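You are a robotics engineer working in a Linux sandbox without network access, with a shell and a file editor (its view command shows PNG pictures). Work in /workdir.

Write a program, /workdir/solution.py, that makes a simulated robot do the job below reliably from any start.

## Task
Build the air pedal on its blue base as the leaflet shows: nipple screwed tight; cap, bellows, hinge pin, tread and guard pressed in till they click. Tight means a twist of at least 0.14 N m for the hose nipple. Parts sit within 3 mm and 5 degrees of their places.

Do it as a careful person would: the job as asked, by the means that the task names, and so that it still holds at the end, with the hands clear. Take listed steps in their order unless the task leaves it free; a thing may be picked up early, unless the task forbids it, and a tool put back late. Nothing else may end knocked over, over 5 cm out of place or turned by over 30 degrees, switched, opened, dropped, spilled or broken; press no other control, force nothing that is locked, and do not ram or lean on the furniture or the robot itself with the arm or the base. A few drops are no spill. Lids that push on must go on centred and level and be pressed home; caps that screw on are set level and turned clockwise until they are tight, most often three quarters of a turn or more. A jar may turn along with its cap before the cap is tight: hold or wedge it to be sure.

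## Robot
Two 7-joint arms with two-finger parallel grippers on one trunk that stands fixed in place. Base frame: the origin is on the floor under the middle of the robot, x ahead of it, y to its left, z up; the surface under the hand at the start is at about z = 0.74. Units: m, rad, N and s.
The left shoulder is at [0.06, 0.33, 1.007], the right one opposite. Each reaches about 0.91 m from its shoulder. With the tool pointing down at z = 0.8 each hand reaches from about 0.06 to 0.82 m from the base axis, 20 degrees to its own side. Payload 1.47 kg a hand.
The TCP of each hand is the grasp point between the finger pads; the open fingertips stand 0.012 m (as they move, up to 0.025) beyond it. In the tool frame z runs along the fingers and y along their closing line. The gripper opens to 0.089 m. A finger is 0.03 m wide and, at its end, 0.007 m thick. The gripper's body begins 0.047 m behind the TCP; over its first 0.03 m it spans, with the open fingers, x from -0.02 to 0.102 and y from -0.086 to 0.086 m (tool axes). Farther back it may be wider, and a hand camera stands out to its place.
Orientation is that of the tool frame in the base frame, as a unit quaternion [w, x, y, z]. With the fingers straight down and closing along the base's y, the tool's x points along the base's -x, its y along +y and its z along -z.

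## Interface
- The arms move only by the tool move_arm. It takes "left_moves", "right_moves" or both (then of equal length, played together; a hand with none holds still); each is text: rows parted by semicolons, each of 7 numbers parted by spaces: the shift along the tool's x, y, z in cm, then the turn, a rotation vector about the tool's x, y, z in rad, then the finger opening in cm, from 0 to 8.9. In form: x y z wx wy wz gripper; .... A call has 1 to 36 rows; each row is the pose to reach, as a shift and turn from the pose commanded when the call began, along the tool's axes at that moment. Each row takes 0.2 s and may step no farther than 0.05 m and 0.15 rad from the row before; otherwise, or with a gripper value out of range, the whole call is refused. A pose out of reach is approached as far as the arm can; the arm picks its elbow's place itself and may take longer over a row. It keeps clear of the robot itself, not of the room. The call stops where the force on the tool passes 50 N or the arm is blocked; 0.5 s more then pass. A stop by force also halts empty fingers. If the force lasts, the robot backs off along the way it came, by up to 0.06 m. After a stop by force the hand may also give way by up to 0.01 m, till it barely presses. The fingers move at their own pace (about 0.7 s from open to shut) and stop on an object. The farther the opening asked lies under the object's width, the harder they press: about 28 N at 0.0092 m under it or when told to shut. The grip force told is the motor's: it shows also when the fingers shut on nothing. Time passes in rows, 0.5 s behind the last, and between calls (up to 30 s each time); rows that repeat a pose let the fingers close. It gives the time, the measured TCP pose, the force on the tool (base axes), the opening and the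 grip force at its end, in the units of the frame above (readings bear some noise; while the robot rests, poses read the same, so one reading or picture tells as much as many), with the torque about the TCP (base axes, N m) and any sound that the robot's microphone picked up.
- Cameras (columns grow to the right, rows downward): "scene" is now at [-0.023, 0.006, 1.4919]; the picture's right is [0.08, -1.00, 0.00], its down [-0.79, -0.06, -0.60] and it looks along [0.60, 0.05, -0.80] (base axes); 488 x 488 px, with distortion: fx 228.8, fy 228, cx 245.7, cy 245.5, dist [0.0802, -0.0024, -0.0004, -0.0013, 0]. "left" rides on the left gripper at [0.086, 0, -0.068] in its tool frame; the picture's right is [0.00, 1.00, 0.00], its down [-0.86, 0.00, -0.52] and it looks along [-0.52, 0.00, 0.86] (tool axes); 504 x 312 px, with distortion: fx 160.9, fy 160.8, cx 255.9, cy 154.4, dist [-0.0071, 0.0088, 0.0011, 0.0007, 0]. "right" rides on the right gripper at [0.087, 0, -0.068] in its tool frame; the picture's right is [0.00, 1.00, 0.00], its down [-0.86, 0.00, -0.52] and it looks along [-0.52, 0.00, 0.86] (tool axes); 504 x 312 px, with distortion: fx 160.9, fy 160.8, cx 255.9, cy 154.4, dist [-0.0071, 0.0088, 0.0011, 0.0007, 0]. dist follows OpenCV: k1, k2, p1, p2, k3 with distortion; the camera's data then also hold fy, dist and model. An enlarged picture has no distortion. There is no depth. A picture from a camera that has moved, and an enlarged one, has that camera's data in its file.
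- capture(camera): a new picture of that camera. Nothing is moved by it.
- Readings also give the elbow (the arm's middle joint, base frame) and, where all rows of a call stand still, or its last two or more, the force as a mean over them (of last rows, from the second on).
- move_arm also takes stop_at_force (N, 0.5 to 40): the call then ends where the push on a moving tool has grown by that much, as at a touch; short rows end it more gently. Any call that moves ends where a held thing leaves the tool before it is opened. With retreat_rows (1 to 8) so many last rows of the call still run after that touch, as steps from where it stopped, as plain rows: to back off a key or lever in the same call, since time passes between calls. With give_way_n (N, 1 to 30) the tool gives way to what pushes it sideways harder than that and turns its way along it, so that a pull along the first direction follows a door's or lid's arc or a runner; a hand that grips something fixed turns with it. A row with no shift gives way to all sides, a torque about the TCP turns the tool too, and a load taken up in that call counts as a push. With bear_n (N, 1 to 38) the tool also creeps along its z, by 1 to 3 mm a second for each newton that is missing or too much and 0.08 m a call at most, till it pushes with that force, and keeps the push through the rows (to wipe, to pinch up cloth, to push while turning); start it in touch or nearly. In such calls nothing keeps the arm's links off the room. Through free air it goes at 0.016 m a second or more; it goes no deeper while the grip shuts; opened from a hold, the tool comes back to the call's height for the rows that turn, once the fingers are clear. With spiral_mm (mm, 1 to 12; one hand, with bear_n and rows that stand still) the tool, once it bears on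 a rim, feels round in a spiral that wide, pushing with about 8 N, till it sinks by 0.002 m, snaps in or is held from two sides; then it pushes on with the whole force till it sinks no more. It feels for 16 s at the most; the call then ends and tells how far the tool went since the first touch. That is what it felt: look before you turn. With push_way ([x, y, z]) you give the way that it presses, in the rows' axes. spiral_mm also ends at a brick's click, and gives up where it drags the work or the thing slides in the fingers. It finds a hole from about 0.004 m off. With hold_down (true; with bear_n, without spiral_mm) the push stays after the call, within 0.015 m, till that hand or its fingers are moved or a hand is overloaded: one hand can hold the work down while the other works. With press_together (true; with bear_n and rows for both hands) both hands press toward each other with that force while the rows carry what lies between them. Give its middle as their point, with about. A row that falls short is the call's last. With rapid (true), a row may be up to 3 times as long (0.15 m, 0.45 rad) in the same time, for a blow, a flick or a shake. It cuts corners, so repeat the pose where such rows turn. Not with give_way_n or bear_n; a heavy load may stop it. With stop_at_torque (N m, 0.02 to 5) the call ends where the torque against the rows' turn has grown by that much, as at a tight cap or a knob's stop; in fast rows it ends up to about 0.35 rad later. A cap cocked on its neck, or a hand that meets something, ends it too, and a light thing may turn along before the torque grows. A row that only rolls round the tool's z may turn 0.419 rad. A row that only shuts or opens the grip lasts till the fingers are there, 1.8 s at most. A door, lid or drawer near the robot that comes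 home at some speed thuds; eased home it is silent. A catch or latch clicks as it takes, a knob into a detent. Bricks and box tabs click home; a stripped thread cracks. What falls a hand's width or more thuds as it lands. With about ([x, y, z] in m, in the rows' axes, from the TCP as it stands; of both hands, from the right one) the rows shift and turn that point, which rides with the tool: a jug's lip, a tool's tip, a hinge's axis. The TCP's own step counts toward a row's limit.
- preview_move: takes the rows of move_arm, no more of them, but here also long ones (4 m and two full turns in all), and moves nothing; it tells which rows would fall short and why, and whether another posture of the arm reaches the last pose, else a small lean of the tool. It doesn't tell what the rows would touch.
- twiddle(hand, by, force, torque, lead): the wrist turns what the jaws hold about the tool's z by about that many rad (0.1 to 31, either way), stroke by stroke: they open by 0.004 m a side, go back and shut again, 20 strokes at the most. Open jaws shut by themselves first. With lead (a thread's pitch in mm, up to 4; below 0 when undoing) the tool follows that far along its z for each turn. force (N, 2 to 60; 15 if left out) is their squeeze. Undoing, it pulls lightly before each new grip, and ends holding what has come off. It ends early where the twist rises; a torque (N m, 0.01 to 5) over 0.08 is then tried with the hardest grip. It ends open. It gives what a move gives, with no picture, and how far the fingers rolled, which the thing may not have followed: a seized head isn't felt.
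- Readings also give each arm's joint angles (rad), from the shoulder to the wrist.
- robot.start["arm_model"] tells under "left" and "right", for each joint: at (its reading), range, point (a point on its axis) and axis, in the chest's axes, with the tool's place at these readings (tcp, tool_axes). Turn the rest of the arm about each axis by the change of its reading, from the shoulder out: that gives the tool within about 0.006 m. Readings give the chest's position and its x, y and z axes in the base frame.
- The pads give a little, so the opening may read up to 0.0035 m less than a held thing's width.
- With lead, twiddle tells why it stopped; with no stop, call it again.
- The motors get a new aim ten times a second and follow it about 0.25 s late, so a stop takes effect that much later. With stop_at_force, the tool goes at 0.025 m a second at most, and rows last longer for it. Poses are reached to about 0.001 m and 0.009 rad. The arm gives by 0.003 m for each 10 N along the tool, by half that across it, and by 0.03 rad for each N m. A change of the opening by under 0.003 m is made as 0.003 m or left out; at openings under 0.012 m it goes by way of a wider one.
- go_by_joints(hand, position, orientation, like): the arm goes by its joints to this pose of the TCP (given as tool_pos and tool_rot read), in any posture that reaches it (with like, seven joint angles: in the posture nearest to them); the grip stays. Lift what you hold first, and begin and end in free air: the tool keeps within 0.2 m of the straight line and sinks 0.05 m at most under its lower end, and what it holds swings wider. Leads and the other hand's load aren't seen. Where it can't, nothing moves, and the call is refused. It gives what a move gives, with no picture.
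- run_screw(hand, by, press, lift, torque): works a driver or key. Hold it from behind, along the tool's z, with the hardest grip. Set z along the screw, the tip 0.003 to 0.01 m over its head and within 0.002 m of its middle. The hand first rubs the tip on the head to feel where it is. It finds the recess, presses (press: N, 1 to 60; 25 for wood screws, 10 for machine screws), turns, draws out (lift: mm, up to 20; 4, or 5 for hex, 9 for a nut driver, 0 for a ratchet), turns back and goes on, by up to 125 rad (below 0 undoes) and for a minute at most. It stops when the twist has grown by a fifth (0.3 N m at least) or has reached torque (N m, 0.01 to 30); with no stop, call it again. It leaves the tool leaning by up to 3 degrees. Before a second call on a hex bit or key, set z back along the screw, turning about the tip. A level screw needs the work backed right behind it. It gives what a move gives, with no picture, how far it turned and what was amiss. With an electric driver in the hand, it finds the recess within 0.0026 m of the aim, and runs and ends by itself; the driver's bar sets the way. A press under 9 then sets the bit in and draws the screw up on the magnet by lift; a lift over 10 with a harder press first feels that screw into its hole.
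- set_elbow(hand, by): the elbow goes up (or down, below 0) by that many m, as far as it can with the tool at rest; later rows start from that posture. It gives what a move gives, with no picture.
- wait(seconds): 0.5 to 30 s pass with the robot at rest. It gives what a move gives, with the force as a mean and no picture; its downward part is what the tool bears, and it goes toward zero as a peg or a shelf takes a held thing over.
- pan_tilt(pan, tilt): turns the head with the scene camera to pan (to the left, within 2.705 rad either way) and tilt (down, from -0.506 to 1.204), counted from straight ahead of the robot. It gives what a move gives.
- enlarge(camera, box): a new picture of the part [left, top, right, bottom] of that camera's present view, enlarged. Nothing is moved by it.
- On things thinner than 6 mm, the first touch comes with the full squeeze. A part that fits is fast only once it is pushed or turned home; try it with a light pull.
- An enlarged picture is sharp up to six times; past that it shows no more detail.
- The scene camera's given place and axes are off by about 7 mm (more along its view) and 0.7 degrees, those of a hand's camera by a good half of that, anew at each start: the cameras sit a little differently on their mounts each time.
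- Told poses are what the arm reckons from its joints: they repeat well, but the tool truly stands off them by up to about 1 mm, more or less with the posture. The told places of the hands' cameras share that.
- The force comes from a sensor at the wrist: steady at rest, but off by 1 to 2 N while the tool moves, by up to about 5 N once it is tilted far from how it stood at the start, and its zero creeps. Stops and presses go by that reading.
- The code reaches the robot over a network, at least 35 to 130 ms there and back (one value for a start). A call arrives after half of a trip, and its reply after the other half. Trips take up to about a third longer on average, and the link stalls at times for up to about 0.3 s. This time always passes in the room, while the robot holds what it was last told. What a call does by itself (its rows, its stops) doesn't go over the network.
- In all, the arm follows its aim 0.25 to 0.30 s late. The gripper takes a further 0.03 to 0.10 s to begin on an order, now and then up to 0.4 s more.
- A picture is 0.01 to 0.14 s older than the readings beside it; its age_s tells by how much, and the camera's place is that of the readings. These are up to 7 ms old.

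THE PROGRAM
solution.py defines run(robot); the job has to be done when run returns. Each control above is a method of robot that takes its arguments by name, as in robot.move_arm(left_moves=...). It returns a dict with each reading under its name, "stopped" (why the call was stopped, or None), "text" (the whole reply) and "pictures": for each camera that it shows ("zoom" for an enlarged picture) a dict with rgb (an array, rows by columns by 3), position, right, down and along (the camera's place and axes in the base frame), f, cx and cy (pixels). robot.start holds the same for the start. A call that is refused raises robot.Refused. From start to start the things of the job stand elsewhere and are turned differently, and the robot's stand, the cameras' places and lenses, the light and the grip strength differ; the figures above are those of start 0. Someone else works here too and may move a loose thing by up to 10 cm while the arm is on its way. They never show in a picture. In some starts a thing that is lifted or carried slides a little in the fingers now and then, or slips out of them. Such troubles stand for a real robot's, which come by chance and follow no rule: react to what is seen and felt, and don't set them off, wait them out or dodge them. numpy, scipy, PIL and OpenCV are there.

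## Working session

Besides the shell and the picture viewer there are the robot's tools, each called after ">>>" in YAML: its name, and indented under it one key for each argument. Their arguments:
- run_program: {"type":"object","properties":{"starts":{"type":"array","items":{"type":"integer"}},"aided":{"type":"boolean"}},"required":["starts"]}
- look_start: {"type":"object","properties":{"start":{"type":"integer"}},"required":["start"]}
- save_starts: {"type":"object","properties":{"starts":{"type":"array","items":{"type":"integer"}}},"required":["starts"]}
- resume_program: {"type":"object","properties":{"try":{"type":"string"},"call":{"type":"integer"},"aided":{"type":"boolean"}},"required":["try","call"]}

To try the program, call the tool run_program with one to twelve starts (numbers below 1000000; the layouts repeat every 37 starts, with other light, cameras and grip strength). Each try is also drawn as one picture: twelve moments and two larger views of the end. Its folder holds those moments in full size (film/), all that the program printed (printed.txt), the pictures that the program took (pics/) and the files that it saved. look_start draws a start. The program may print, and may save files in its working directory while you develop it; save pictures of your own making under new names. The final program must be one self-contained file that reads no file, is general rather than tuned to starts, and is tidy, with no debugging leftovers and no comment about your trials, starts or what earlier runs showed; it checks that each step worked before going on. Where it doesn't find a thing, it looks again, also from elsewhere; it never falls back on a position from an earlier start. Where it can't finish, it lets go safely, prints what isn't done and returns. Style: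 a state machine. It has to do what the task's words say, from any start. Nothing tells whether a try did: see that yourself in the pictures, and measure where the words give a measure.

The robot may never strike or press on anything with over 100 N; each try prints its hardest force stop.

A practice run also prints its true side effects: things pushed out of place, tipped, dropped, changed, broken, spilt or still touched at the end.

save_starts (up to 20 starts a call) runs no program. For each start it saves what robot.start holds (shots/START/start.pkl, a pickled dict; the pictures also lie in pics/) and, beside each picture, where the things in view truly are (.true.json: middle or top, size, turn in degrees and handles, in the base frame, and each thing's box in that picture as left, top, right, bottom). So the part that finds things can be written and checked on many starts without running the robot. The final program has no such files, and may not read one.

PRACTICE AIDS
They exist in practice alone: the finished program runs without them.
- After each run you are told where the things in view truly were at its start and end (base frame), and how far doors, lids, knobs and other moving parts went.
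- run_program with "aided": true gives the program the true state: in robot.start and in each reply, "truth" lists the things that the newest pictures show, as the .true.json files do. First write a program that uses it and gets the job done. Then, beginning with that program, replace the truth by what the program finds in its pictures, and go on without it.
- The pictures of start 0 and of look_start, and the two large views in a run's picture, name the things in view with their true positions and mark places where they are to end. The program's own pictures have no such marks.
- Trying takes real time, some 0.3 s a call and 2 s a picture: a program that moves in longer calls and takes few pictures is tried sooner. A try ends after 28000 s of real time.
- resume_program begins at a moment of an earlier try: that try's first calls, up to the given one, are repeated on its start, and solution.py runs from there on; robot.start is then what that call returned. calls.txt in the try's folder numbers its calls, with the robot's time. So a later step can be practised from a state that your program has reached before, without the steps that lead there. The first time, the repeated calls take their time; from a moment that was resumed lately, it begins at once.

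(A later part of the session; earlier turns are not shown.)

```bash
cd /workdir; cat src/e_camera.py src/f_sight.py src/g_survey.py
```

```text
# ----------------------------------------------------------------------------
# The cameras
# ----------------------------------------------------------------------------

class Camera:
    """The scene camera, or the one that rides on an arm. mount is its error, once that is known."""

    def __init__(self, robot, name, data, arm=None):
        self.robot, self.name, self.arm = robot, name, arm
        self.mount = np.zeros(6)
        self.whole = View(data)
        self.seat = inv(arm.pose) @ self.whole.told if arm else None

    def look(self, points, margin=0.012):
        """An enlarged picture that shows the points and a margin (m) round them."""
        whole = self.whole
        if self.arm:
            whole.told = self.arm.pose @ self.seat
        whole.remount(self.mount)
        size = np.array([whole.width, whole.height])
        pixels = whole.project(points)
        pad = margin * whole.f / max(np.median(whole.depth(points)), 0.05)
        low, high = np.clip(pixels.min(0) - pad, 0, size), np.clip(pixels.max(0) + pad, 0, size)
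        half = size / 2 * np.clip(((high - low) / size).max(), 1 / 6, 1)
        centre = np.clip((low + high) / 2, half, size - half)
        box = np.round(np.r_[centre - half, centre + half]).astype(int).tolist()
        view = View(self.robot.enlarge(camera=self.name, box=box)['pictures']['zoom'], self.mount)
        view.hand = (view.told @ inv(self.seat), self.arm.opening) if self.arm else None
        return view


# ----------------------------------------------------------------------------
# Finding things in pictures
# ----------------------------------------------------------------------------

# Each paint against the table's wood: log of red/green, of blue/green and of brightness; then their spreads.
PAINTS = {
    'wood': ((0, 0, -0.1), (0.08, 0.15, 0.35)),
    'brown': ((0.16, 0.1, -0.55), (0.08, 0.15, 0.35)),
    'blue': ((-0.62, 0.92, -0.7), (0.25, 0.22, 0.7)),
    'red': ((1.0, 0.3, -0.6), (0.35, 0.25, 0.6)),
    'green': ((-1.0, -0.1, -0.8), (0.4, 0.3, 0.7)),
    'yellow': ((0.08, -1.05, -0.3), (0.13, 0.4, 0.6)),
    'pale': ((-0.23, 0.46, 0.15), (0.1, 0.15, 0.45)),
    'black': ((-0.2, 0.42, -1.4), (0.13, 0.2, 0.45)),
}
PAINT_OF = {'base': 'blue', 'nipple': 'yellow', 'cap': 'red', 'bellows': 'black', 'spring': 'green', 'pin': 'red',
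            'treadle': 'pale', 'tread': 'black', 'guard': 'yellow', 'board': 'brown', 'rest': 'brown',
            'leaflet': 'pale'}


@functools.lru_cache(8)
def paint_maps(view):
    """For each paint, how likely each pixel is to show it."""
    r, g, b = np.log(view.smooth + 4).transpose(2, 0, 1)
    tint = np.stack([r - g, b - g, np.log(view.smooth.mean(2) + 4)], -1)
    woody = (np.abs(tint[..., 0] - 0.16) < 0.2) & (np.abs(tint[..., 1] + 0.42) < 0.27)
    woody &= view.smooth[..., 0] < 252
    woody &= tint[..., 2] >= np.median(tint[woody][:, 2] if woody.any() else 0)
    tint -= np.median(tint[woody], 0) if woody.mean() > 0.01 else (0.2, -0.42, 5.0)
    odds = {}
    for name, (mean, spread) in PAINTS.items():
        miss = np.sum(((tint - np.float32(mean)) / np.float32(spread)) ** 2, -1)
        odds[name] = (1 + miss / 6) ** -5
    total = sum(odds.values())
    return {name: chance / total for name, chance in odds.items()}


def silhouette(view, solids, pose, size=None, scale=1.0, corner=(0, 0)):
    """The pixels that solids cover, in a picture that is shrunk by scale and begins at corner."""
    mask = np.zeros(size or (view.height, view.width), np.uint8)
    for solid in solids:
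        pixels = (view.project(carry(pose, solid.corners)) + 0.5) * scale - 0.5 - corner
        cv2.fillConvexPoly(mask, cv2.convexHull(np.int32(np.clip(pixels, -9e3, 9e3) * 16)), 1, shift=4)
    return mask


def painted(kind):
    return SHAPES[kind].solids[:1] if kind == 'pin' else SHAPES[kind].solids


@functools.lru_cache(16)
def fingers(opening):
    half, tip = opening / 2 / MM - 0.3, tip_length(opening) / MM + 0.7
    outline = np.array([(half, tip), (half + 9, tip), (half + 16, tip - 18), (half + 22, tip - 60), (half, tip - 60)])
    return Shape([prism(outline * [s, 1], -16, 16, axis=0) for s in SIDES])


def covers_in(view, others):
    """What may hide a thing in a view: the other things, and the fingers beside a hand's camera."""
    covers = [(t.shape, t.pose) for t in others]
    return covers + [(fingers(round(view.hand[1], 3)), view.hand[0])] if view.hand else covers


def paint_of(view, kind, known=()):
    """Where a view shows the paint of a kind, other than on things that are known."""
    paint = paint_maps(view)[PAINT_OF[kind]].copy()
    alike = [t for t in known if t.kind == 'leaflet' or PAINT_OF[t.kind] == PAINT_OF[kind]]
    for shape, pose in covers_in(view, alike):
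        paint[cv2.dilate(silhouette(view, shape.solids, pose), np.ones((3, 3))) > 0] = 0
    return paint


class Search:
    """A view made ready for sliding the outline of one kind of thing across it."""

    def __init__(self, view, kind, place, known=()):
        self.view, self.kind, self.shape = view, kind, SHAPES[kind]
        self.pixel = view.depth(place) / view.f
        self.scale = min(1.0, 26 * self.pixel / self.shape.radius)
        shrunk = functools.partial(cv2.resize, dsize=None, fx=self.scale, fy=self.scale, interpolation=cv2.INTER_AREA)
        tone = shrunk(np.log(view.smooth + 30))
        gx, gy = (cv2.Sobel(tone, cv2.CV_32F, dx, 1 - dx) / 8 for dx in (1, 0))
        xx, xy, yy = (np.sum(a * b, 2) for a, b in ((gx, gx), (gx, gy), (gy, gy)))
        lines = cv2.GaussianBlur(np.dstack([xx - yy, 2 * xy]) / (xx + yy + 0.003)[..., None], (0, 0), 0.7)
        self.paint = shrunk(paint_of(view, kind, known))
        self.field = np.dstack([lines, self.paint])

    def spots(self, level, allowed):
        """The allowed places on a level at which most of the paint gathers."""
        size = self.shape.radius * self.scale / self.pixel
        places = self.view.on_level((np.indices(self.paint.shape)[::-1].transpose(1, 2, 0) + 0.5) / self.scale - 0.5, level)
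        gathered = cv2.GaussianBlur(self.paint * allowed(places), (0, 0), 0.55 * size)
        peaks = (gathered == cv2.dilate(gathered, np.ones((int(size) | 1,) * 2))) & (gathered > 0.06)
        return places[peaks][np.argsort(-gathered[peaks])]

    def slide(self, pose, reach):
        """The best score of a pose when it is slid up to reach along the table, and where."""
        view, steps = self.view, int(reach * self.scale / self.pixel) + 1
        outline = Outline(view, self.shape, pose, covers_in(view, ()), 1 / self.scale)
        if len(outline.pixels) < 12:
            return -1.0, pose
        pixels = np.round((outline.pixels + 0.5) * self.scale - 0.5).astype(int)
        corner = pixels.min(0) - 4
        size = tuple(pixels.max(0)[::-1] + 5 - corner[::-1])
        template = np.zeros(size + (3,), np.float32)
        nx, ny = outline.normals.T
        np.add.at(template, tuple((pixels - corner).T[::-1]), np.c_[nx * nx - ny * ny, 2 * nx * ny, 0 * nx] / len(nx))
        inner = silhouette(view, painted(self.kind), pose, size, self.scale, corner)
        rim = cv2.dilate(inner, np.ones((7, 7))) - inner
        template[..., 2] = 0.7 * (inner / max(1, inner.sum()) - rim / max(1, rim.sum()))
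        start = np.float32([[1, 0, steps - corner[0]], [0, 1, steps - corner[1]]])
        window = cv2.warpAffine(self.field, start, (size[1] + 2 * steps, size[0] + 2 * steps), flags=cv2.INTER_NEAREST)
        _, score, _, best = cv2.minMaxLoc(cv2.matchTemplate(window, template, cv2.TM_CCORR))
        middle = carry(pose, self.shape.middle)
        target = view.on_level(view.project(middle) + (np.array(best) - steps) / self.scale, middle[2])
        return score, shifted(pose, target - middle)


def moved(pose, x, centre, axes):
    """A pose turned about a centre and shifted; x holds the shift and the turn in the given axes."""
    return shifted(turned(pose, axes @ x[3:6], centre), axes @ x[:3])


def misses(view, outline, pose):
    return np.sum((view.project(carry(pose, outline.points)) - outline.found) * outline.normals, 1)


Fit = collections.namedtuple('Fit', 'score pose')


def refine(views, kind, pose, spread, others=(), reach=0.004, axes=np.eye(3), pivot=None):
    """Moves a pose, by about spread, till its edges meet those in the views. The score tells how many do."""
    shape, x = SHAPES[kind], np.zeros(6)
    centre = carry(pose, shape.middle)
    pivot = centre if pivot is None else pivot
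    near = [t for t in others if np.linalg.norm(t.middle - centre) < t.shape.radius + shape.radius + 0.06]
    pixel = min(view.depth(centre) / view.f for view in views)

    def residuals(x):
        return np.concatenate([misses(v, o, moved(pose, x, pivot, axes)) for v, o in zip(views, outlines)])
    for share in (1, 0.25, 0.18, 0.12, 0.08):
        spacing = np.clip(shape.radius / pixel / 20, 1.5, 4)
        outlines = [Outline(view, shape, moved(pose, x, pivot, axes), covers_in(view, near), spacing) for view in views]
        if sum(len(outline.points) for outline in outlines) < 15:
            return Fit(0.0, pose)
        span = max(2.0, share * reach / pixel)
        if share == 1:
            edges = []
            for view, outline in zip(views, outlines):
                slope, peak = outline.slopes(view, int(span) + 2)
                edges.append(strength(slope[:, 1:-1]) * peak)
                outline.found = outline.pixels
            some = slice(None, None, len(np.vstack(edges)) // 300 + 1)
            x = anneal(np.vstack(edges)[some], derivative(residuals, x)[1][some], spread)
        else:
            for view, outline in zip(views, outlines):
                outline.search(view, span)
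            weight = np.concatenate([outline.weight for outline in outlines])
            x = solve(residuals, x, weight / 4, max(1.0, 0.4 * span), spread)
    close = max(1.0, 0.0003 / pixel)
    return Fit(np.mean(weight / (1 + (residuals(x) / close) ** 2)), moved(pose, x, pivot, axes))


def calibrate(views, base, loose, sure=False):
    """The error of a camera's mount, and the base's true pose, from views of the base."""
    shape, x = SHAPES['base'], np.zeros(12)
    firm = 1e-6 if sure else 1
    spread = np.r_[np.multiply(loose, (0.007, 0.007, 0.014, 0.012, 0.012, 0.012)),
                   0.02 * firm, 0.02 * firm, 1e-6, 1e-6, 1e-6, 0.05 * firm]
    guesses = []
    for view in views:
        view.remount(np.zeros(6))
        start = Search(view, 'base', base[:3, 3]).slide(base, 0.045)[1]
        guesses.append(refine([view], 'base', start, (0.01, 0.01, 0.01, 0.01, 0.01, 0.04), reach=0.009).pose)
    for reach in (2, 7, 5, 3, 2, 2):
        outlines = [Outline(view, shape, guess, covers_in(view, ()), 3) for view, guess in zip(views, guesses)]
        for view, outline in zip(views, outlines):
            outline.search(view, reach)

        def residuals(x):
            for view in views:
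                view.remount(x[:6])
            pose = moved(base, x[6:], base[:3, 3], np.eye(3))
            return np.concatenate([misses(view, outline, pose) for view, outline in zip(views, outlines)])
        weight = np.concatenate([outline.weight for outline in outlines])
        for scale in (30, 4, 1):
            x = solve(residuals, x, weight / 4 * scale ** 2, scale, spread)
        score = np.mean(weight / (1 + residuals(x) ** 2))
        guesses = [moved(base, x[6:], base[:3, 3], np.eye(3))] * len(views)
    return x[:6], Fit(score, guesses[0])


# ----------------------------------------------------------------------------
# Keeping track of the bench
# ----------------------------------------------------------------------------

LOOSE = ('board', 'rest', 'guard', 'treadle', 'tread', 'bellows', 'pin', 'nipple', 'cap', 'spring', 'spring')
SURE = dict.fromkeys(PAINT_OF, 0.5) | {'rest': 0.33}

# How far a pose may be off, in shift and in turn: flat on the table, on something else, between the pads.
FLAT = (0.004, 0.004, 0.0008, 0.006, 0.006, 0.1)
PROPPED = (0.006, 0.006, 0.005, 0.15, 0.15, 0.1)
IN_HAND = (0.0015, 0.0012, 0.0015, 0.012, 0.05, 0.012)
SLID = (0.005, 0.0012, 0.005, 0.012, 0.15, 0.012)
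SEATED = (0.002, 0.002, 0.002, 0.05, 0.05, 0.05)
HINGED = (0.0005, 0.0012, 0.0007, 0.005, 0.01, 0.01)


def resting(kind, step=15):
    """The poses in which a thing can rest with its middle over the origin, a step (degrees) apart."""
    poses = []
    for rest in RESTS[kind]:
        centred = shifted(rest, -carry(rest, SHAPES[kind].middle) * [1, 1, 0])
        upright = abs(rest[2, 2]) > 0.5
        span = 360
        if kind in ('tread', 'rest') or kind == 'spring' or kind == 'guard' and upright:
            span = 180
        if kind in ROUND and upright:
            span = step
        poses += [frame(R=rot_z(yaw)) @ centred for yaw in rad(np.arange(0, span, step))]
    return poses


def supports(kind, others):
    return [t for t in others if t.kind in ('board', 'rest', 'base') and kind in SEAT_OF]


def headroom(kind, pose, others):
    """The distance from a thing to the nearest flat thing that it could lie on; below 0 if they overlap."""
    points = carry(pose, SHAPES[kind].rim)
    return min([t.shape.gap(carry(inv(t.pose), points), 0.02).min() for t in supports(kind, others)] + [0.02])


def raised(view, kind, pose, others):
    """A pose brought up along the line of sight till it lies on what is under it."""
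    sight = view.eye - carry(pose, SHAPES[kind].middle)
    if headroom(kind, pose, others) > -0.003:
        return pose
    steps = [shifted(pose, sight / sight[2] * rise) for rise in (0.009, 0.011, 0.016)]
    return next((step for step in steps if headroom(kind, step, others) > -0.002), steps[-1])


def leeway(kind, pose, others):
    return PROPPED if kind == 'pin' or headroom(kind, pose, others) < 0.002 else FLAT


def usual(kind, pose):
    """Whether a thing rests the way that it mostly does."""
    return abs(pose[2, 2] - RESTS[kind][0][2, 2]) < 0.5


def match(search, guesses, reach, others):
    """The best fit near any of the guesses. Its score counts paint and edges."""
    view, kind = search.view, search.kind
    slid = sorted((search.slide(guess, reach) for guess in guesses), key=lambda found: -found[0])
    best = Fit(0.0, None)
    for score, pose in slid[:3] + [found for found in slid[3:] if usual(kind, found[1])][:1]:
        if score > max(0.25, 0.8 * slid[0][0]):
            pose = raised(view, kind, pose, others)
            fit = refine([view], kind, pose, leeway(kind, pose, others), others, max(0.002, 0.1 * SHAPES[kind].radius))
            score = (fit.score + search.slide(fit.pose, 0)[0]) / 2 - 0.03 * (not usual(kind, pose))
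            best = max(best, Fit(score, fit.pose), key=lambda f: f.score)
    return best


def hunt(view, kind, bench, others, count=3):
    """Fits for a kind of thing anywhere in a view, the best first."""
    poses, fits = resting(kind), []
    level = TABLE + carry(poses[0], SHAPES[kind].middle)[2]
    centre = view.on_level((view.width / 2, view.height / 2), level)
    reach = SHAPES[kind].radius * (1.1 if kind in ('pin', 'guard') else 0.6)
    for spot in Search(view, kind, centre, others).spots(level, bench.within)[:count]:
        guesses = [shifted(pose, (*spot[:2], TABLE)) for pose in poses]
        fits.append(match(Search(view, kind, spot, others), guesses, reach, others))
    return sorted((fit for fit in fits if fit.score > 0), key=lambda fit: -fit.score)


def seek(view, kind, pose, reach, others):
    """The best fit, however the thing may rest, within reach of where it was at pose."""
    middle = carry(pose, SHAPES[kind].middle)
    level = TABLE + carry(resting(kind)[0], SHAPES[kind].middle)[2]
    spot = view.on_level(view.project(middle), level)
    guesses = [pose] + [shifted(guess, (*spot[:2], TABLE)) for guess in resting(kind)]
    return match(Search(view, kind, middle, others), guesses, reach, others)


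def find(camera, view, kind, bench):
    """Looks closely at the likely places in a view, till one shows a thing that is not known yet."""
    for rough in hunt(view, kind, bench, bench.things):
        close = camera.look(carry(rough.pose, SHAPES[kind].corners), 0.025)
        fit = seek(close, kind, rough.pose, 0.012 + 0.2 * SHAPES[kind].radius, bench.things)
        if fit.score > SURE[kind]:
            bench.things.append(Thing(kind, fit.pose))
            return bench.things[-1]
    return None


def levelled(pose):
    return frame((*pose[:2, 3], TABLE), rot_z(heading(pose[:3, 0])))


def fix_base(view, bench, reach=0.03):
    """Brings the base's pose, and with it all that is fitted, into line with a view."""
    base, others = bench.base, bench.besides(bench.base)
    level = levelled(base.pose)
    fit = refine([view], 'base', level, FLAT, others, 0.007)
    if fit.score < 0.55:
        search = Search(view, 'base', base.middle)
        for yaw in (0, 0.12, -0.12):
            start = search.slide(turned(level, yaw * UP, base.middle), reach)[1]
            bench.move_base(start)
            fit = max(fit, refine([view], 'base', start, FLAT, others, 0.007), key=lambda f: f.score)
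    bench.move_base(fit.pose if fit.score > 0.45 else level)
    if fit.score <= 0.45:
        raise Setback('the base is not where it was')


def fix_load(view, arm, bench):
    """Measures how a hand holds its load, which may have slid or swung between the pads."""
    thing, axes = arm.load, arm.pose[:3, :3]
    pads = carry(arm.pose, (0, 0, tip_length(arm.opening) - 0.008))

    def fitted(start, spread, reach):
        return refine([view], thing.kind, start, spread, bench.besides(thing), reach, axes, pads)
    fit = fitted(thing.pose, IN_HAND, 0.004)
    if fit.score < 0.65:
        starts = [turned(thing.pose, swung * axes[:, 1], pads) for swung in (0, 0.35, -0.35)]
        slid = max((fitted(start, SLID, 0.010) for start in starts), key=lambda f: f.score)
        fit = slid if slid.score > fit.score + 0.12 else fit
    if fit.score < 0.35:
        raise Setback('the %s does not show between the fingers' % thing.kind)
    thing.pose = like(thing.kind, fit.pose, thing.pose)
    arm.hold = inv(thing.pose) @ arm.pose


class Survey:
    """Finds the things with the scene camera, and notices when they have been moved."""

    def __init__(self, camera, bench):
        self.camera, self.bench = camera, bench

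    def wide(self):
        return self.camera.look([(x, y, TABLE) for x in (0.33, 1.0) for y in self.bench.sides], 0)

    def landmarks(self):
        """Starts afresh with the base and the leaflet behind it."""
        bench = self.bench
        bench.things = []
        view = self.wide()
        bench.base = find(self.camera, view, 'base', bench)
        if not bench.base:
            raise Setback('the base is not in sight')
        bench.move_base(levelled(bench.base.pose))
        bench.fence(bench.base)
        guesses = [frame(bench.base.pose[:3, 3] + (0.17, -0.03, 0), rot_z(yaw)) for yaw in rad([-4, 0, 4])]
        leaflet = match(Search(view, 'leaflet', guesses[0][:3, 3]), guesses, 0.16, ())
        if leaflet.score > 0:
            bench.things.append(Thing('leaflet', leaflet.pose))

    def glimpse(self, view, thing):
        return Fit(*Search(view, thing.kind, thing.middle).slide(thing.pose, 0.012))

    def unmoved(self, view, thing):
        if not thing.glimpse:
            return False
        now, then = self.glimpse(view, thing), thing.glimpse
        return now.score > 0.75 * then.score and apart(now.pose, then.pose)[0] < 0.004

    def follow_base(self):
        bench = self.bench
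        try:
            fix_base(self.camera.look(bench.base.corners, 0.03), bench)
        except Setback:
            fix_base(self.camera.look(bench.base.corners, 0.12), bench, 0.13)
            fix_base(self.camera.look(bench.base.corners, 0.03), bench)

    def update(self, held):
        """Forgets the loose things that have moved, and looks for all that are missing."""
        bench = self.bench
        self.follow_base()
        view = self.wide()
        loose = [t for t in bench.all(*LOOSE) if not t.fitted and t not in held]
        bench.things = bench.besides(*[t for t in loose if not self.unmoved(view, t)])
        for k, kind in enumerate(LOOSE):
            if len(bench.all(kind)) < LOOSE[:k + 1].count(kind):
                thing = find(self.camera, view, kind, bench)
                if thing:
                    thing.glimpse = self.glimpse(view, thing)
```

```bash
cd /workdir; cat dev/z_debug.py dev/ov.py dev/ed.py dev/mk.sh; ls runs | tail -15; ls runs/034_start8
```

```text
# ---- development only ----
import pickle as _pickle, time as _time, os as _os
np.set_printoptions(precision=4, suppress=True, linewidth=200)
_log = open('log.txt', 'w'); _n = [0]; _T0 = _time.time(); _truth = []; _calls = [0]
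def L(*a):
    _log.write(' '.join(str(x) for x in a) + '\n'); _log.flush()
def _mm(v): return '[' + ' '.join('%.1f' % x for x in np.asarray(v) * 1000) + ']'
def _f(v, n=1): return '[' + ' '.join('%.*f' % (n, x) for x in v) + ']'
def _desc(T): return 'tilt %d yaw %d cam%s' % (np.degrees(angle(T[:3, 2], -UP)), np.degrees(heading(-T[:3, 0])), '^' if T[2, 0] > 0.01 else 'v')
def _diff(kind, a, b):
    m = SHAPES[kind].middle
    if kind in SEAT_OF: a = like(kind, a, b)
    return _mm(carry(a, m) - carry(b, m)) + _f(np.degrees(rotvec(a[:3, :3] @ b[:3, :3].T)))
def _extra(text): return ' | '.join(l for l in text.split('\n') if l and not l.startswith(('t:', 'left_', 'right_', 'chest', 'head', 'left joints', 'right joints')))[:200]
_order = Arm.order
def order(self, control, **k):
    _calls[0] += 1
    try: _order(self, control, **k)
    except Setback as e: L('      refused', e); raise
    rows = k.get(self.side + '_moves')
    L('      %s %s %s p%s F%s M%s o%.1f %s %s' % (self.text[:10].split('\n')[0], self.side[0], 'J' if 'like' in k else 'r%d' % (rows.count(';') + 1), _mm(self.pose[:3, 3]), _f(self.force), _f(self.torque, 2), self.opening * 1000, 'STOP' if self.stopped else '', _extra(self.text)))
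Arm.order = order
_push = Arm.push
def push(self, way, depth, limit, *a, **k):
    p = self.pose[:3, 3]; f = _push(self, way, depth, limit, *a, **k); d = self.pose[:3, 3] - p
    L('   push depth %.1f limit %d -> went %.1f side %s force %.1f clicks %d' % (depth * 1000, limit, d @ way * 1000, _mm(d - way * (d @ way)), f, self.clicks)); return f
Arm.push = push
_views = []
_look = Camera.look
def look(self, *a, **k):
    v = _look(self, *a, **k); v.n = len(_views); v.cam = self.name; v.drawn = []; _views.append(v)
    if len(_views) > 6: _flush(_views[-7]); _views[-7] = None
    return v
Camera.look = look
_os.makedirs('v', exist_ok=True)
def _flush(v):
    if v is None: return
    _pickle.dump(dict(jpg=cv2.imencode('.png', v.rgb)[1], told=v.told, pose=v.pose, f=v.f, centre=v.centre, hand=v.hand, cam=v.cam, drawn=v.drawn), open('v/%03d.pkl' % v.n, 'wb'))
def _draw(v, tag, kind, pose, others=()):
    if pose is not None: v.drawn.append((tag, kind, pose.copy(), [(t.kind, t.pose.copy()) for t in others]))
_scores = []
_refine = refine
def refine(views, kind, pose, *a, **k):
    f = _refine(views, kind, pose, *a, **k); _scores.append(f.score)
    import sys as _s
    who = _s._getframe(1).f_code.co_name
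    if who in ('take_state', 'confirm_state', 'align'):
        L('   refine v%d %s %s %.2f %s' % (views[-1].n, who, kind, f.score, _diff(kind, f.pose, pose))); _draw(views[-1], who, kind, f.pose, a[1])
    return f
_seek = seek
def seek(view, kind, pose, reach, others):
    f = _seek(view, kind, pose, reach, others)
    L('   seek v%d %s %s %.2f %s' % (view.n, view.cam, kind, f.score, '' if f.pose is None else 'at ' + _mm(carry(f.pose, SHAPES[kind].middle)) + ' moved ' + _diff(kind, f.pose, pose))); _draw(view, 'seek', kind, f.pose, others); return f
_fix_base = fix_base
def fix_base(view, bench, *a):
    p = bench.base.pose; del _scores[:]
    try: _fix_base(view, bench, *a)
    finally:
        L('   base v%d %s %s at %s %.1f moved %s' % (view.n, view.cam, _f(_scores, 2), _mm(bench.base.pose[:3, 3]), np.degrees(heading(bench.base.pose[:3, 0])), _diff('base', bench.base.pose, p))); _draw(view, 'base', 'base', bench.base.pose, bench.besides(bench.base))
fix_base = fix_base
_fix_load = fix_load
def fix_load(view, arm, bench):
    p = arm.pose @ inv(arm.hold); del _scores[:]; t = arm.load
    try: _fix_load(view, arm, bench)
    finally:
        L('   load v%d %s %.2f/%.2f in tool %s' % (view.n, t.kind, _scores[0], max(_scores), _diff(t.kind, inv(arm.pose) @ t.pose, inv(arm.pose) @ p))); _draw(view, 'load', t.kind, t.pose, bench.besides(t))
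_calibrate = calibrate
def calibrate(views, base, *a):
    m, f = _calibrate(views, base, *a); L('   calibrate %s %.2f mount %s%s base %s' % (views[0].cam, f.score, _mm(m[:3]), _f(np.degrees(m[3:]), 2), _mm(f.pose[:3, 3])))
    for v in views: _draw(v, 'cal', 'base', f.pose)
    return m, f
_choose = Job.choose
def choose(self):
    t, p = _choose(self); L('   plan %s %s cost %.2f w %.0f skew %.0f %s %s' % (t.kind, p.arm.side, p.cost, p.width * 1000, np.degrees(p.skew), _desc(p.tool), '' if p.stopover is None else 'stopover ' + _mm(p.stopover[:3, 3]))); return t, p
Job.choose = choose
_short = Job.short_of_seat
def short(self):
    s = _short(self); L('   short %.1f off %s' % (s, _diff(self.part.kind, self.part.pose, self.seat(s)))); return s
Job.short_of_seat = short
_twist = Arm.twist
def twist(self, c):
    t = _twist(self, c); L('     twist %.3f' % t); return t
Arm.twist = twist
def _wrap(name):
    f = getattr(Job, name)
    def g(self):
        L('%s step %d %s  [calls %d views %d real %.0fs] %s' % (name[:-6].upper(), self.done, STEPS[self.done].kind if self.done < len(STEPS) else '', _calls[0], len(_views), _time.time() - _T0, self.arm.side[0] + ' ' + _desc(self.arm.pose)))
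        _pickle.dump(dict(things=[(t.kind, t.pose, t.fitted) for t in self.bench.things]), open('v/state%03d_%s.pkl' % (len(_views), name), 'wb'))
        try: return f(self)
        except Setback as e: L('!! SETBACK', e); raise
    setattr(Job, name, g)
for _name in [n for n in dir(Job) if n.endswith('_state')]: _wrap(_name)
def run(robot):
    _pickle.dump({k: v for k, v in robot.start.items() if k != 'pictures'}, open('start.pkl', 'wb'))
    try: Job(robot).run()
    finally:
        for v in _views: _flush(v)
# ov.py run[_start] cols scale views... -> /tmp/m.png
import sys
args=sys.argv[1:]
exec(open('/workdir/dev/ld.py').read())
def rundir(a):
    r,_,s=a.partition('_'); return sorted(glob.glob('/workdir/runs/%03d_start%s'%(int(r),s or '*')))[0]
def getview(d,n):
    q=pickle.load(open('%s/v/%03d.pkl'%(d,n),'rb')); T=q['told']
    v=View(dict(rgb=cv2.imdecode(q['jpg'],1),right=T[:3,0],down=T[:3,1],along=T[:3,2],position=T[:3,3],f=q['f'],cx=q['centre'][0],cy=q['centre'][1]))
    v.pose=q['pose']; v.eye=v.pose[:3,3]; v.hand=q['hand']; v.drawn=q['drawn']; v.n=n; v.cam=q['cam']; return v
def drawn(v,sc):
    im=cv2.resize(v.rgb[...,::-1],None,fx=sc,fy=sc,interpolation=cv2.INTER_CUBIC)
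    for (tag,kind,pose,others),col in zip(v.drawn,[(255,0,255),(0,255,255),(255,255,0),(0,0,255)]*5):
        o=Outline(v,SHAPES[kind],pose,covers_in(v,[Thing(*t) for t in others]),6/sc)
        for p in (o.pixels+0.5)*sc-0.5: cv2.circle(im,(int(round(p[0]*4)),int(round(p[1]*4))),3,col,-1,cv2.LINE_AA,2)
    if v.hand: im=im[::-1,::-1].copy()
    cv2.putText(im,'v%d %s '%(v.n,v.cam)+' '.join(d[1] for d in v.drawn),(3,12),0,0.45,(0,0,255),1); return im
if __name__=='__main__' and args:
    ims=[]; d=rundir(args[0])
    for a in args[3:]:
        if ':' in a: r,a=a.split(':'); d=rundir(r)
        lo,_,hi=a.partition('-')
        ims+=[drawn(getview(d,n),float(args[2])) for n in range(int(lo),int(hi or lo)+1)]
    tile(ims,int(args[1]))
def edit(path,pairs):
    path='/workdir/src/'+path
    s=open(path).read()
    for a,b in pairs:
        assert s.count(a)==1,(path,s.count(a),a)
        s=s.replace(a,b)
    open(path,'w').write(s)
def span(path,a,b,new):
    path='/workdir/src/'+path
    s=open(path).read(); i=s.index(a); j=s.index(b,i) if b else len(s)
    open(path,'w').write(s[:i]+new+s[j:])
#!/bin/bash
cat /workdir/src/[a-y]_*.py "$@" > /workdir/solution.py
032_start3733
032_start3736
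033_start0
034_start1
034_start10
034_start12
034_start16
034_start2
034_start21
034_start3
034_start30
034_start33
034_start36
034_start5
034_start8
calls.txt
film
film.png
log.txt
pics
printed.txt
solution.py
start.pkl
v
```

```bash
cd /workdir; grep -v '^     ' runs/034_start8/log.txt | cut -c1-170 | sed -n '1,260p' | grep -v 'seek v.* scene' | head -230
```

```text
ORIENT step 0 nipple  [calls 0 views 0 real 1s] l tilt 0 yaw 0 camv
   calibrate left 0.77 mount [-2.1 -1.1 -4.8][0.07 0.44 0.28] base [693.5 49.7 740.0]
   calibrate right 0.69 mount [0.2 0.7 6.9][-0.05 0.42 0.33] base [692.7 50.4 740.0]
   calibrate scene 0.78 mount [2.9 2.8 -5.6][0.14 1.26 0.44] base [692.7 50.4 740.0]
SURVEY step 0 nipple  [calls 18 views 11 real 107s] r tilt 0 yaw -89 camv
   base v11 scene [0.79] at [692.7 50.5 740.0] -0.3 moved [0.2 0.0 0.0][0.0 0.0 -0.0]
TAKE step 0 nipple  [calls 18 views 24 real 199s] r tilt 0 yaw -89 camv
   plan nipple right cost 0.79 w 24 skew 0 tilt 46 yaw -151 cam^ 
   seek v24 right nipple 0.93 at [607.6 -159.8 752.4] moved [1.9 0.2 0.2][0.0 -0.0 -0.2]
   refine v25 take_state nipple 0.70 [-0.1 0.2 0.5][0.0 -0.0 -0.1]
   refine v25 take_state nipple 0.67 [-0.1 0.2 0.2][0.0 -0.0 -0.0]
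SEAT step 0 nipple  [calls 26 views 26 real 227s] r tilt 46 yaw -151 cam^
   load v26 nipple 0.77/0.77 in tool [0.3 0.7 1.0][-0.0 1.1 0.0]
   base v26 right [0.72] at [692.6 51.0 740.2] -0.2 moved [-0.0 0.5 0.2][0.0 0.2 0.1]
   load v27 nipple 0.73/0.73 in tool [0.2 0.1 0.2][0.1 -1.4 -0.1]
   base v27 right [0.67] at [692.7 50.8 740.2] -0.1 moved [0.2 -0.2 -0.1][-0.1 0.1 0.1]
   push depth 15.0 limit 4 -> went 9.4 side [-0.3 -0.2 0.0] force 5.5 clicks 0
   short 4.5 off [-0.1 0.1 -0.0][0.4 0.1 -0.0]
CONFIRM step 0 nipple  [calls 43 views 28 real 274s] r tilt 43 yaw 66 camv
   base v28 right [0.74] at [693.0 51.0 739.9] -0.1 moved [0.3 0.3 -0.3][0.1 -0.1 0.1]
   refine v28 confirm_state nipple 0.85 [0.0 -0.2 0.4][-1.2 0.5 0.0]
FASTEN step 0 nipple  [calls 43 views 29 real 278s] r tilt 43 yaw 66 camv
   base v29 left [0.72] at [693.1 50.1 739.7] 0.0 moved [-0.1 -0.9 -0.2][-0.2 -0.2 0.1]
CONFIRM step 0 nipple  [calls 82 views 30 real 480s] l tilt 35 yaw -151 cam^
   base v30 left [0.74] at [691.3 50.6 739.8] -0.7 moved [-1.7 0.6 0.1][-0.0 0.0 -0.8]
   refine v30 confirm_state nipple 0.83 [-0.1 -0.1 0.3][1.1 -0.5 0.0]
SURVEY step 1 cap  [calls 82 views 31 real 483s] l tilt 35 yaw -151 cam^
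   base v31 scene [0.77] at [690.9 51.2 740.0] -1.1 moved [-0.4 0.5 0.2][0.2 -0.1 -0.3]
TAKE step 1 cap  [calls 84 views 33 real 495s] l tilt 0 yaw 89 camv
   plan cap right cost 1.05 w 15 skew 0 tilt 51 yaw 166 cam^ 
   seek v33 right cap 1.15 at [823.8 -100.1 747.4] moved [1.2 1.6 -0.0][0.0 0.0 1.9]
   refine v34 take_state cap 0.88 [-0.3 0.2 0.6][0.0 0.1 0.0]
   refine v34 take_state cap 0.87 [-0.3 0.1 0.6][0.0 0.1 0.2]
SEAT step 1 cap  [calls 93 views 35 real 530s] r tilt 51 yaw 168 cam^
!! SETBACK the right arm refused: it found no way there; nothing moved
RECOVER step 1 cap  [calls 94 views 35 real 531s] r tilt 51 yaw 168 cam^
SURVEY step 1 cap  [calls 96 views 35 real 535s] r tilt 51 yaw 168 cam^
   base v35 scene [0.77] at [691.0 51.2 740.0] -1.1 moved [0.1 -0.0 0.0][-0.0 -0.0 0.0]
SEAT step 1 cap  [calls 98 views 37 real 553s] r tilt 0 yaw -89 camv
   load v37 cap 0.82/0.82 in tool [1.0 0.0 0.6][0.1 -0.2 -0.0]
   base v37 right [0.75] at [691.0 51.5 740.1] -1.0 moved [0.1 0.2 0.1][0.1 0.2 0.1]
   load v38 cap 0.83/0.83 in tool [-0.1 -0.1 -0.2][0.1 -0.4 -0.1]
   base v38 right [0.72] at [691.1 51.3 740.7] -1.0 moved [0.1 -0.1 0.5][-0.1 0.1 0.0]
   push depth 20.0 limit 4 -> went 16.8 side [0.7 -0.9 0.0] force 4.9 clicks 0
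   short 1.7 off [0.6 -0.2 -0.0][0.4 -0.2 -0.0]
CONFIRM step 1 cap  [calls 118 views 39 real 598s] r tilt 37 yaw 66 camv
   base v39 right [0.77] at [691.0 51.6 740.0] -0.9 moved [-0.0 0.2 -0.6][0.0 -0.0 0.0]
   refine v39 confirm_state cap 0.86 [0.2 0.5 0.3][0.1 0.1 -0.0]
FASTEN step 1 cap  [calls 118 views 40 real 599s] r tilt 37 yaw 66 camv
   base v40 right [0.75] at [690.3 52.3 739.9] -1.1 moved [-0.8 0.8 -0.1][-0.2 -0.2 -0.2]
   push depth 30.0 limit 36 -> went 4.1 side [0.6 0.2 0.0] force 11.0 clicks 1
CONFIRM step 1 cap  [calls 130 views 41 real 620s] r tilt 29 yaw -159 cam^
   base v41 right [0.76] at [690.1 52.1 739.9] -1.1 moved [-0.1 -0.1 0.0][-0.0 0.0 -0.0]
   refine v41 confirm_state cap 0.00 [0.0 0.0 0.0][0.0 0.0 0.0]
SURVEY step 2 bellows  [calls 130 views 42 real 621s] l tilt 0 yaw 89 camv
   base v42 scene [0.77] at [691.0 51.2 740.0] -1.0 moved [0.8 -1.0 0.2][0.2 -0.1 0.1]
TAKE step 2 bellows  [calls 132 views 44 real 629s] l tilt 0 yaw 89 camv
   plan bellows left cost 0.03 w 44 skew 0 tilt 0 yaw 22 camv 
   seek v44 left bellows 1.09 at [468.5 47.3 755.4] moved [1.4 -2.2 0.7][0.0 -0.1 0.0]
   refine v45 take_state bellows 0.80 [0.2 0.2 -0.5][0.1 -0.1 0.0]
   refine v45 take_state bellows 0.79 [0.1 0.1 -0.2][0.1 -0.2 0.0]
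SEAT step 2 bellows  [calls 140 views 46 real 650s] l tilt 0 yaw 22 camv
   load v46 bellows 0.54/0.65 in tool [-1.0 -1.3 0.6][-0.0 1.4 0.0]
   base v46 left [0.76] at [691.3 50.6 740.0] -0.8 moved [0.3 -0.6 -0.1][-0.0 -0.1 0.2]
   load v47 bellows 0.61/0.61 in tool [-0.3 1.2 -0.3][0.0 -0.8 -0.0]
   base v47 left [0.75] at [691.3 50.8 740.3] -0.9 moved [0.0 0.3 0.3][-0.0 -0.0 -0.0]
   push depth 15.0 limit 4 -> went 12.9 side [0.2 0.0 0.0] force 5.4 clicks 0
   short 0.8 off [0.0 -0.2 -0.0][0.3 -0.0 0.0]
CONFIRM step 2 bellows  [calls 159 views 48 real 694s] l tilt 0 yaw 178 camv
   base v48 left [0.77] at [691.0 50.8 740.2] -0.8 moved [-0.3 -0.0 -0.1][-0.1 0.1 0.0]
   refine v48 confirm_state bellows 0.69 [0.6 -0.2 1.4][0.3 0.6 -0.0]
FASTEN step 2 bellows  [calls 159 views 49 real 696s] l tilt 0 yaw 178 camv
   base v49 left [0.74] at [692.3 50.3 739.7] -0.9 moved [1.3 -0.5 -0.5][0.0 0.1 -0.0]
   push depth 30.0 limit 36 -> went 4.1 side [-0.5 -0.1 0.0] force 20.6 clicks 1
CONFIRM step 2 bellows  [calls 173 views 50 real 722s] l tilt 0 yaw 20 camv
   base v50 left [0.74] at [692.1 50.1 739.5] -0.9 moved [-0.2 -0.2 -0.2][-0.0 0.0 -0.0]
   refine v50 confirm_state bellows 0.80 [-0.2 -0.0 1.5][0.1 -0.7 0.0]
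SURVEY step 3 spring  [calls 173 views 51 real 723s] l tilt 0 yaw 20 camv
   base v51 scene [0.79] at [691.1 51.2 740.0] -1.1 moved [-1.0 1.1 0.6][0.0 -0.1 -0.2]
TAKE step 3 spring  [calls 174 views 53 real 730s] l tilt 0 yaw 90 camv
   plan spring left cost 0.41 w 17 skew 0 tilt 14 yaw 157 camv 
   seek v53 left spring 1.14 at [528.3 89.0 755.1] moved [1.0 -1.4 0.3][-0.0 -0.0 0.0]
   refine v54 take_state spring 0.84 [-0.0 0.1 -0.0][0.0 0.1 -0.0]
   refine v54 take_state spring 0.87 [0.1 0.0 0.1][0.0 0.1 -0.0]
SEAT step 3 spring  [calls 182 views 55 real 756s] l tilt 14 yaw 158 camv
   load v55 spring 0.64/0.70 in tool [0.6 0.5 1.0][-0.1 -1.0 0.0]
   base v55 left [0.84] at [692.1 50.7 740.0] -0.8 moved [1.1 -0.5 -0.1][0.0 0.1 0.2]
   load v56 spring 0.71/0.71 in tool [-1.0 0.6 0.6][-0.1 -1.5 0.0]
   base v56 left [0.83] at [692.1 50.7 740.1] -0.8 moved [-0.0 0.0 0.2][0.0 -0.0 0.0]
   push depth 22.0 limit 4 -> went 21.5 side [0.9 0.2 0.0] force 5.2 clicks 1
   short -1.1 off [0.5 0.5 -0.0][0.3 0.0 -0.0]
CONFIRM step 3 spring  [calls 203 views 57 real 802s] l tilt 11 yaw 44 camv
   base v57 left [0.84] at [691.9 50.5 740.1] -0.8 moved [-0.2 -0.2 -0.1][-0.1 0.1 0.0]
   refine v57 confirm_state spring 0.82 [-0.4 -0.6 0.4][0.2 -0.7 0.0]
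SURVEY step 4 spring  [calls 203 views 58 real 803s] l tilt 11 yaw 44 camv
   base v58 scene [0.78] at [691.0 51.1 740.1] -1.0 moved [-1.0 0.5 0.0][0.1 -0.1 -0.2]
TAKE step 4 spring  [calls 204 views 60 real 810s] l tilt 0 yaw 89 camv
   plan spring left cost 1.57 w 17 skew 0 tilt 41 yaw 157 cam^ stopover [510.0 -210.0 740.0]
   seek v60 left spring 1.12 at [828.4 -18.0 755.1] moved [0.8 0.5 0.3][-0.1 -0.1 0.0]
   refine v61 take_state spring 0.78 [-0.1 0.3 0.3][-0.0 0.0 -0.0]
   refine v61 take_state spring 0.82 [-0.1 0.1 1.0][-0.1 -0.1 -0.0]
PUT_DOWN step 4 spring  [calls 212 views 62 real 836s] l tilt 42 yaw 157 cam^
   load v62 spring 0.95/0.95 in tool [1.0 0.6 -0.4][0.0 -1.4 0.0]
   push depth 15.0 limit 2 -> went 2.3 side [0.3 -0.4 0.0] force 2.7 clicks 1
TAKE step 4 spring  [calls 220 views 63 real 859s] l tilt 43 yaw 135 cam^
   plan spring left cost 0.79 w 17 skew 0 tilt 28 yaw 134 cam^ 
   seek v63 left spring 1.13 at [510.2 -211.3 755.1] moved [0.2 -1.3 0.4][-0.1 -0.1 -0.0]
   refine v64 take_state spring 0.86 [0.1 0.0 1.0][-0.0 0.0 -0.0]
   refine v64 take_state spring 0.87 [0.1 0.0 1.0][-0.0 -0.0 -0.0]
SEAT step 4 spring  [calls 228 views 65 real 880s] l tilt 28 yaw 135 cam^
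   load v65 spring 0.64/0.64 in tool [0.2 0.3 0.0][-0.1 -0.8 -0.1]
   base v65 left [0.87] at [691.6 50.7 739.7] -0.9 moved [0.7 -0.4 -0.4][-0.1 0.0 0.2]
   load v66 spring 0.61/0.61 in tool [-0.2 -0.1 0.3][-0.3 -0.5 -0.2]
   base v66 left [0.83] at [691.8 50.8 739.4] -0.9 moved [0.1 0.1 -0.3][-0.0 -0.0 0.0]
   push depth 22.0 limit 4 -> went 18.9 side [0.4 0.6 0.0] force 4.9 clicks 1
   short 2.0 off [0.2 0.3 -0.0][-0.1 -0.0 -0.0]
CONFIRM step 4 spring  [calls 246 views 67 real 920s] l tilt 29 yaw 111 cam^
   base v67 left [0.82] at [691.8 50.3 739.7] -0.9 moved [-0.0 -0.5 0.3][0.1 -0.0 -0.0]
   refine v67 confirm_state spring 0.91 [0.2 0.7 1.6][0.8 0.7 -0.0]
SURVEY step 5 treadle  [calls 246 views 68 real 921s] l tilt 29 yaw 111 cam^
   base v68 scene [0.79] at [691.1 51.1 740.1] -1.0 moved [-0.7 0.8 0.3][0.1 -0.0 -0.2]
TAKE step 5 treadle  [calls 247 views 70 real 928s] l tilt 0 yaw 90 camv
   plan treadle left cost 0.22 w 58 skew 0 tilt 0 yaw -177 camv 
   seek v70 left treadle 1.06 at [691.0 158.0 753.1] moved [-1.0 -1.4 0.3][-0.0 0.0 0.1]
   refine v71 take_state treadle 0.79 [0.1 -0.0 -0.0][-0.1 0.2 -0.0]
   refine v71 take_state treadle 0.80 [0.0 -0.0 -0.0][-0.1 0.2 -0.0]
SEAT step 5 treadle  [calls 255 views 72 real 954s] l tilt 0 yaw -177 camv
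!! SETBACK the left arm was stopped: stopped (left hand): the held thing left the tool; the commanded pose is now the measured one
RECOVER step 5 treadle  [calls 257 views 72 real 958s] l tilt 0 yaw -178 camv
SURVEY step 5 treadle  [calls 259 views 72 real 959s] l tilt 0 yaw -178 camv
   base v72 scene [0.73] at [691.1 51.0 740.0] -1.1 moved [-0.0 -0.1 -0.1][0.0 -0.0 -0.0]
TAKE step 5 treadle  [calls 260 views 75 real 973s] l tilt 0 yaw 90 camv
   plan treadle left cost 0.21 w 58 skew 0 tilt 16 yaw -168 cam^ 
   seek v75 left treadle 1.11 at [680.3 126.4 759.1] moved [4.4 -1.0 -5.2][-0.1 -1.5 -0.2]
   refine v76 take_state treadle 0.92 [-0.2 0.3 -0.2][-0.4 0.1 -0.0]
   refine v76 take_state treadle 0.83 [-0.2 0.3 -0.1][-0.0 0.1 0.0]
SEAT step 5 treadle  [calls 268 views 77 real 997s] l tilt 18 yaw -168 cam^
   load v77 treadle 0.93/0.93 in tool [-0.1 0.3 0.2][-0.2 0.1 0.5]
   base v77 left [0.75] at [691.5 50.7 739.9] -0.8 moved [0.4 -0.3 -0.1][-0.1 0.1 0.3]
   load v78 treadle 0.92/0.92 in tool [-0.0 -0.2 0.2][-0.1 0.1 0.1]
   base v78 left [0.85] at [691.1 50.6 740.1] -0.9 moved [-0.3 -0.1 0.2][-0.0 -0.0 -0.0]
   push depth 34.0 limit 4 -> went 32.7 side [0.4 -0.3 0.0] force 8.1 clicks 1
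   short 0.2 off [0.7 -0.2 -0.3][0.3 0.4 -0.3]
CONFIRM step 5 treadle  [calls 288 views 79 real 1045s] l tilt 14 yaw 179 cam^
   base v79 left [0.76] at [691.2 50.7 740.1] -0.9 moved [0.1 0.2 0.0][0.0 -0.0 -0.0]
   refine v79 confirm_state treadle 0.93 [0.5 -0.5 0.7][0.0 0.0 0.0]
SURVEY step 6 pin  [calls 288 views 80 real 1047s] l tilt 14 yaw 179 cam^
   base v80 scene [0.79] at [691.0 51.1 740.2] -1.1 moved [-0.3 0.4 0.1][0.1 0.0 -0.2]
TAKE step 6 pin  [calls 289 views 82 real 1055s] l tilt 0 yaw 90 camv
   plan pin right cost 0.32 w 16 skew 0 tilt 3 yaw 89 cam^ 
   seek v82 right pin 0.92 at [706.6 -162.0 754.2] moved [1.7 2.0 -2.6][1.1 0.2 4.0]
   refine v83 take_state pin 0.60 [0.0 -0.1 -1.0][-2.0 -0.1 0.0]
   refine v83 take_state pin 0.59 [0.0 -0.1 -0.2][-0.7 -0.0 -0.0]
SEAT step 6 pin  [calls 298 views 84 real 1084s] r tilt 3 yaw 94 cam^
   load v84 pin 0.69/0.69 in tool [-0.3 0.6 -0.2][0.0 -0.2 -0.0]
   base v84 right [0.70] at [692.5 51.2 739.9] -1.1 moved [1.5 0.1 -0.4][-0.1 -0.0 -0.0]
   load v85 pin 0.72/0.72 in tool [-0.3 0.2 -0.2][0.0 -0.7 0.1]
   base v85 right [0.69] at [692.3 51.3 739.8] -1.1 moved [-0.2 0.1 -0.1][-0.0 0.1 0.0]
   push depth 84.4 limit 8 -> went 84.2 side [-0.4 0.0 -0.5] force 10.8 clicks 1
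   short -0.9 off [-0.5 0.0 -0.9][-0.5 0.0 0.0]
   push depth 20.0 limit 28 -> went 5.0 side [-0.2 0.0 -0.5] force 6.5 clicks 2
CONFIRM step 6 pin  [calls 354 views 86 real 1245s] r tilt 2 yaw 89 cam^
   base v86 right [0.68] at [692.6 54.3 739.5] -2.9 moved [0.3 2.9 -0.3][0.1 -0.1 -1.8]
   refine v86 confirm_state pin 0.65 [0.2 -0.7 0.2][0.8 -0.0 -0.2]
SURVEY step 7 tread  [calls 354 views 87 real 1246s] l tilt 0 yaw 89 camv
   base v87 scene [0.79] at [692.0 54.4 740.2] -2.8 moved [-0.5 0.1 0.6][0.0 0.1 0.1]
TAKE step 7 tread  [calls 356 views 89 real 1255s] l tilt 0 yaw 89 camv
   plan tread left cost 0.38 w 48 skew 0 tilt 0 yaw 110 camv 
   seek v89 left tread 1.22 at [489.8 167.5 745.6] moved [-0.1 -1.5 -0.7][-0.1 -0.3 0.3]
   refine v90 take_state tread 0.96 [0.1 0.3 0.0][-0.0 0.0 0.0]
   refine v90 take_state tread 0.92 [0.1 0.2 0.1][-0.1 -0.0 0.0]
SEAT step 7 tread  [calls 364 views 91 real 1275s] l tilt 0 yaw 111 camv
   load v91 tread 0.70/0.70 in tool [0.9 2.2 1.5][-0.0 1.0 0.1]
   base v91 left [0.82] at [692.1 53.8 740.1] -2.6 moved [0.0 -0.6 -0.0][-0.2 -0.1 0.2]
   refine v91 align treadle 0.82 [0.2 0.6 0.0][-0.0 -0.3 0.1]
   load v92 tread 0.76/0.76 in tool [0.6 -1.1 -1.5][0.1 0.7 0.1]
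   base v92 left [0.74] at [692.1 54.1 740.3] -2.7 moved [0.0 0.4 0.1][0.0 -0.0 -0.0]
   refine v92 align treadle 0.72 [-0.0 0.6 -0.0][-0.0 -0.3 0.2]
   load v93 tread 0.82/0.82 in tool [-0.1 -0.1 0.3][0.0 0.0 -0.1]
   base v93 left [0.76] at [692.0 54.1 740.1] -2.7 moved [-0.1 0.0 -0.2][-0.1 0.0 -0.1]
   refine v93 align treadle 0.71 [-0.2 0.7 0.3][-0.0 -0.2 0.1]
   push depth 9.0 limit 4 -> went 0.6 side [0.7 -0.3 0.0] force 5.8 clicks 2
   short 7.4 off [-0.2 0.2 -0.0][0.2 -0.2 0.3]
   short 7.5 off [-0.1 0.2 0.0][0.2 0.2 0.3]
   push depth 9.0 limit 4 -> went 3.6 side [0.2 -0.3 0.0] force 4.2 clicks 2
   short 4.9 off [2.1 -0.6 -0.0][-0.2 -0.2 0.3]
   short 5.2 off [2.0 -0.6 -0.0][-0.2 0.0 0.3]
   push depth 9.0 limit 4 -> went 0.7 side [0.5 -0.2 0.0] force 6.1 clicks 2
   short 7.4 off [-1.8 -0.6 -0.0][-0.2 -0.1 -0.3]
   short 7.6 off [-2.4 -0.6 -0.0][-0.1 0.0 -0.2]
   push depth 9.0 limit 4 -> went 2.5 side [1.4 0.3 0.0] force 4.2 clicks 2
   short 5.0 off [1.7 -1.2 -0.0][0.2 -0.2 -0.2]
   short 5.1 off [1.8 -1.3 0.0][0.2 0.0 -0.2]
   push depth 9.0 limit 4 -> went 1.1 side [0.4 -0.3 0.0] force 4.3 clicks 2
   short 7.4 off [0.6 1.7 -0.0][0.2 -0.2 -0.2]
   short 7.5 off [0.3 1.8 0.0][0.2 0.0 -0.2]
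!! SETBACK the tread does not go in
RECOVER step 7 tread  [calls 401 views 94 real 1372s] l tilt 1 yaw 177 camv
SURVEY step 7 tread  [calls 404 views 94 real 1379s] l tilt 1 yaw 177 camv
!! SETBACK the left arm was stopped: stopped (left hand): the held thing left the tool; the commanded pose is now the measured one
RECOVER step 7 tread  [calls 405 views 94 real 1384s] l tilt 0 yaw 97 camv
SURVEY step 7 tread  [calls 407 views 94 real 1386s] l tilt 0 yaw 97 camv
   base v94 scene [0.80] at [692.0 54.4 740.1] -2.8 moved [0.0 0.2 0.1][0.2 0.1 -0.1]
TAKE step 7 tread  [calls 408 views 98 real 1396s] l tilt 0 yaw 89 camv
   plan tread right cost 1.06 w 48 skew 0 tilt 14 yaw -90 cam^ 
   seek v98 right tread 0.35 at [268.3 359.3 746.5] moved [2.6 -9.4 -0.0][0.0 -0.0 -0.5]
!! SETBACK the tread is not where it was
RECOVER step 7 tread  [calls 412 views 99 real 1409s] r tilt 14 yaw -90 cam^
SURVEY step 7 tread  [calls 414 views 99 real 1411s] r tilt 14 yaw -90 cam^
   base v99 scene [0.80] at [692.0 54.3 740.2] -2.8 moved [0.0 -0.1 0.0][-0.0 -0.0 -0.0]
TAKE step 7 tread  [calls 416 views 103 real 1426s] r tilt 0 yaw -90 camv
   plan tread right cost 1.06 w 48 skew 0 tilt 14 yaw -90 cam^ 
   seek v103 right tread 0.36 at [263.8 346.2 746.5] moved [-1.9 -22.3 -0.0][0.0 -0.0 0.0]
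!! SETBACK the tread is not where it was
RECOVER step 7 tread  [calls 420 views 104 real 1438s] r tilt 14 yaw -90 cam^
SURVEY step 7 tread  [calls 422 views 104 real 1440s] r tilt 14 yaw -90 cam^
   base v104 scene [0.79] at [692.0 54.4 740.2] -2.8 moved [-0.0 0.1 -0.0][-0.0 0.0 0.0]
TAKE step 7 tread  [calls 424 views 108 real 1455s] r tilt 0 yaw -90 camv
   plan tread right cost 1.06 w 48 skew 0 tilt 14 yaw -90 cam^ 
   seek v108 right tread 0.37 at [263.8 357.0 746.3] moved [-1.9 -10.8 -0.2][-0.0 0.1 0.1]
!! SETBACK the tread is not where it was
RECOVER step 7 tread  [calls 428 views 109 real 1468s] r tilt 14 yaw -90 cam^
SURVEY step 7 tread  [calls 430 views 109 real 1471s] r tilt 14 yaw -90 cam^
   base v109 scene [0.79] at [691.9 54.4 740.2] -2.8 moved [-0.0 -0.0 0.0][-0.0 -0.0 -0.0]
TAKE step 7 tread  [calls 432 views 113 real 1485s] r tilt 0 yaw -89 camv
   plan tread right cost 1.06 w 48 skew 0 tilt 14 yaw -90 cam^ 
   seek v113 right tread 0.36 at [268.6 358.9 746.3] moved [2.9 -9.8 -0.2][-0.0 0.1 -0.7]
!! SETBACK the tread is not where it was
RECOVER step 7 tread  [calls 436 views 114 real 1497s] r tilt 14 yaw -90 cam^
SURVEY step 7 tread  [calls 438 views 114 real 1499s] r tilt 14 yaw -90 cam^
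```

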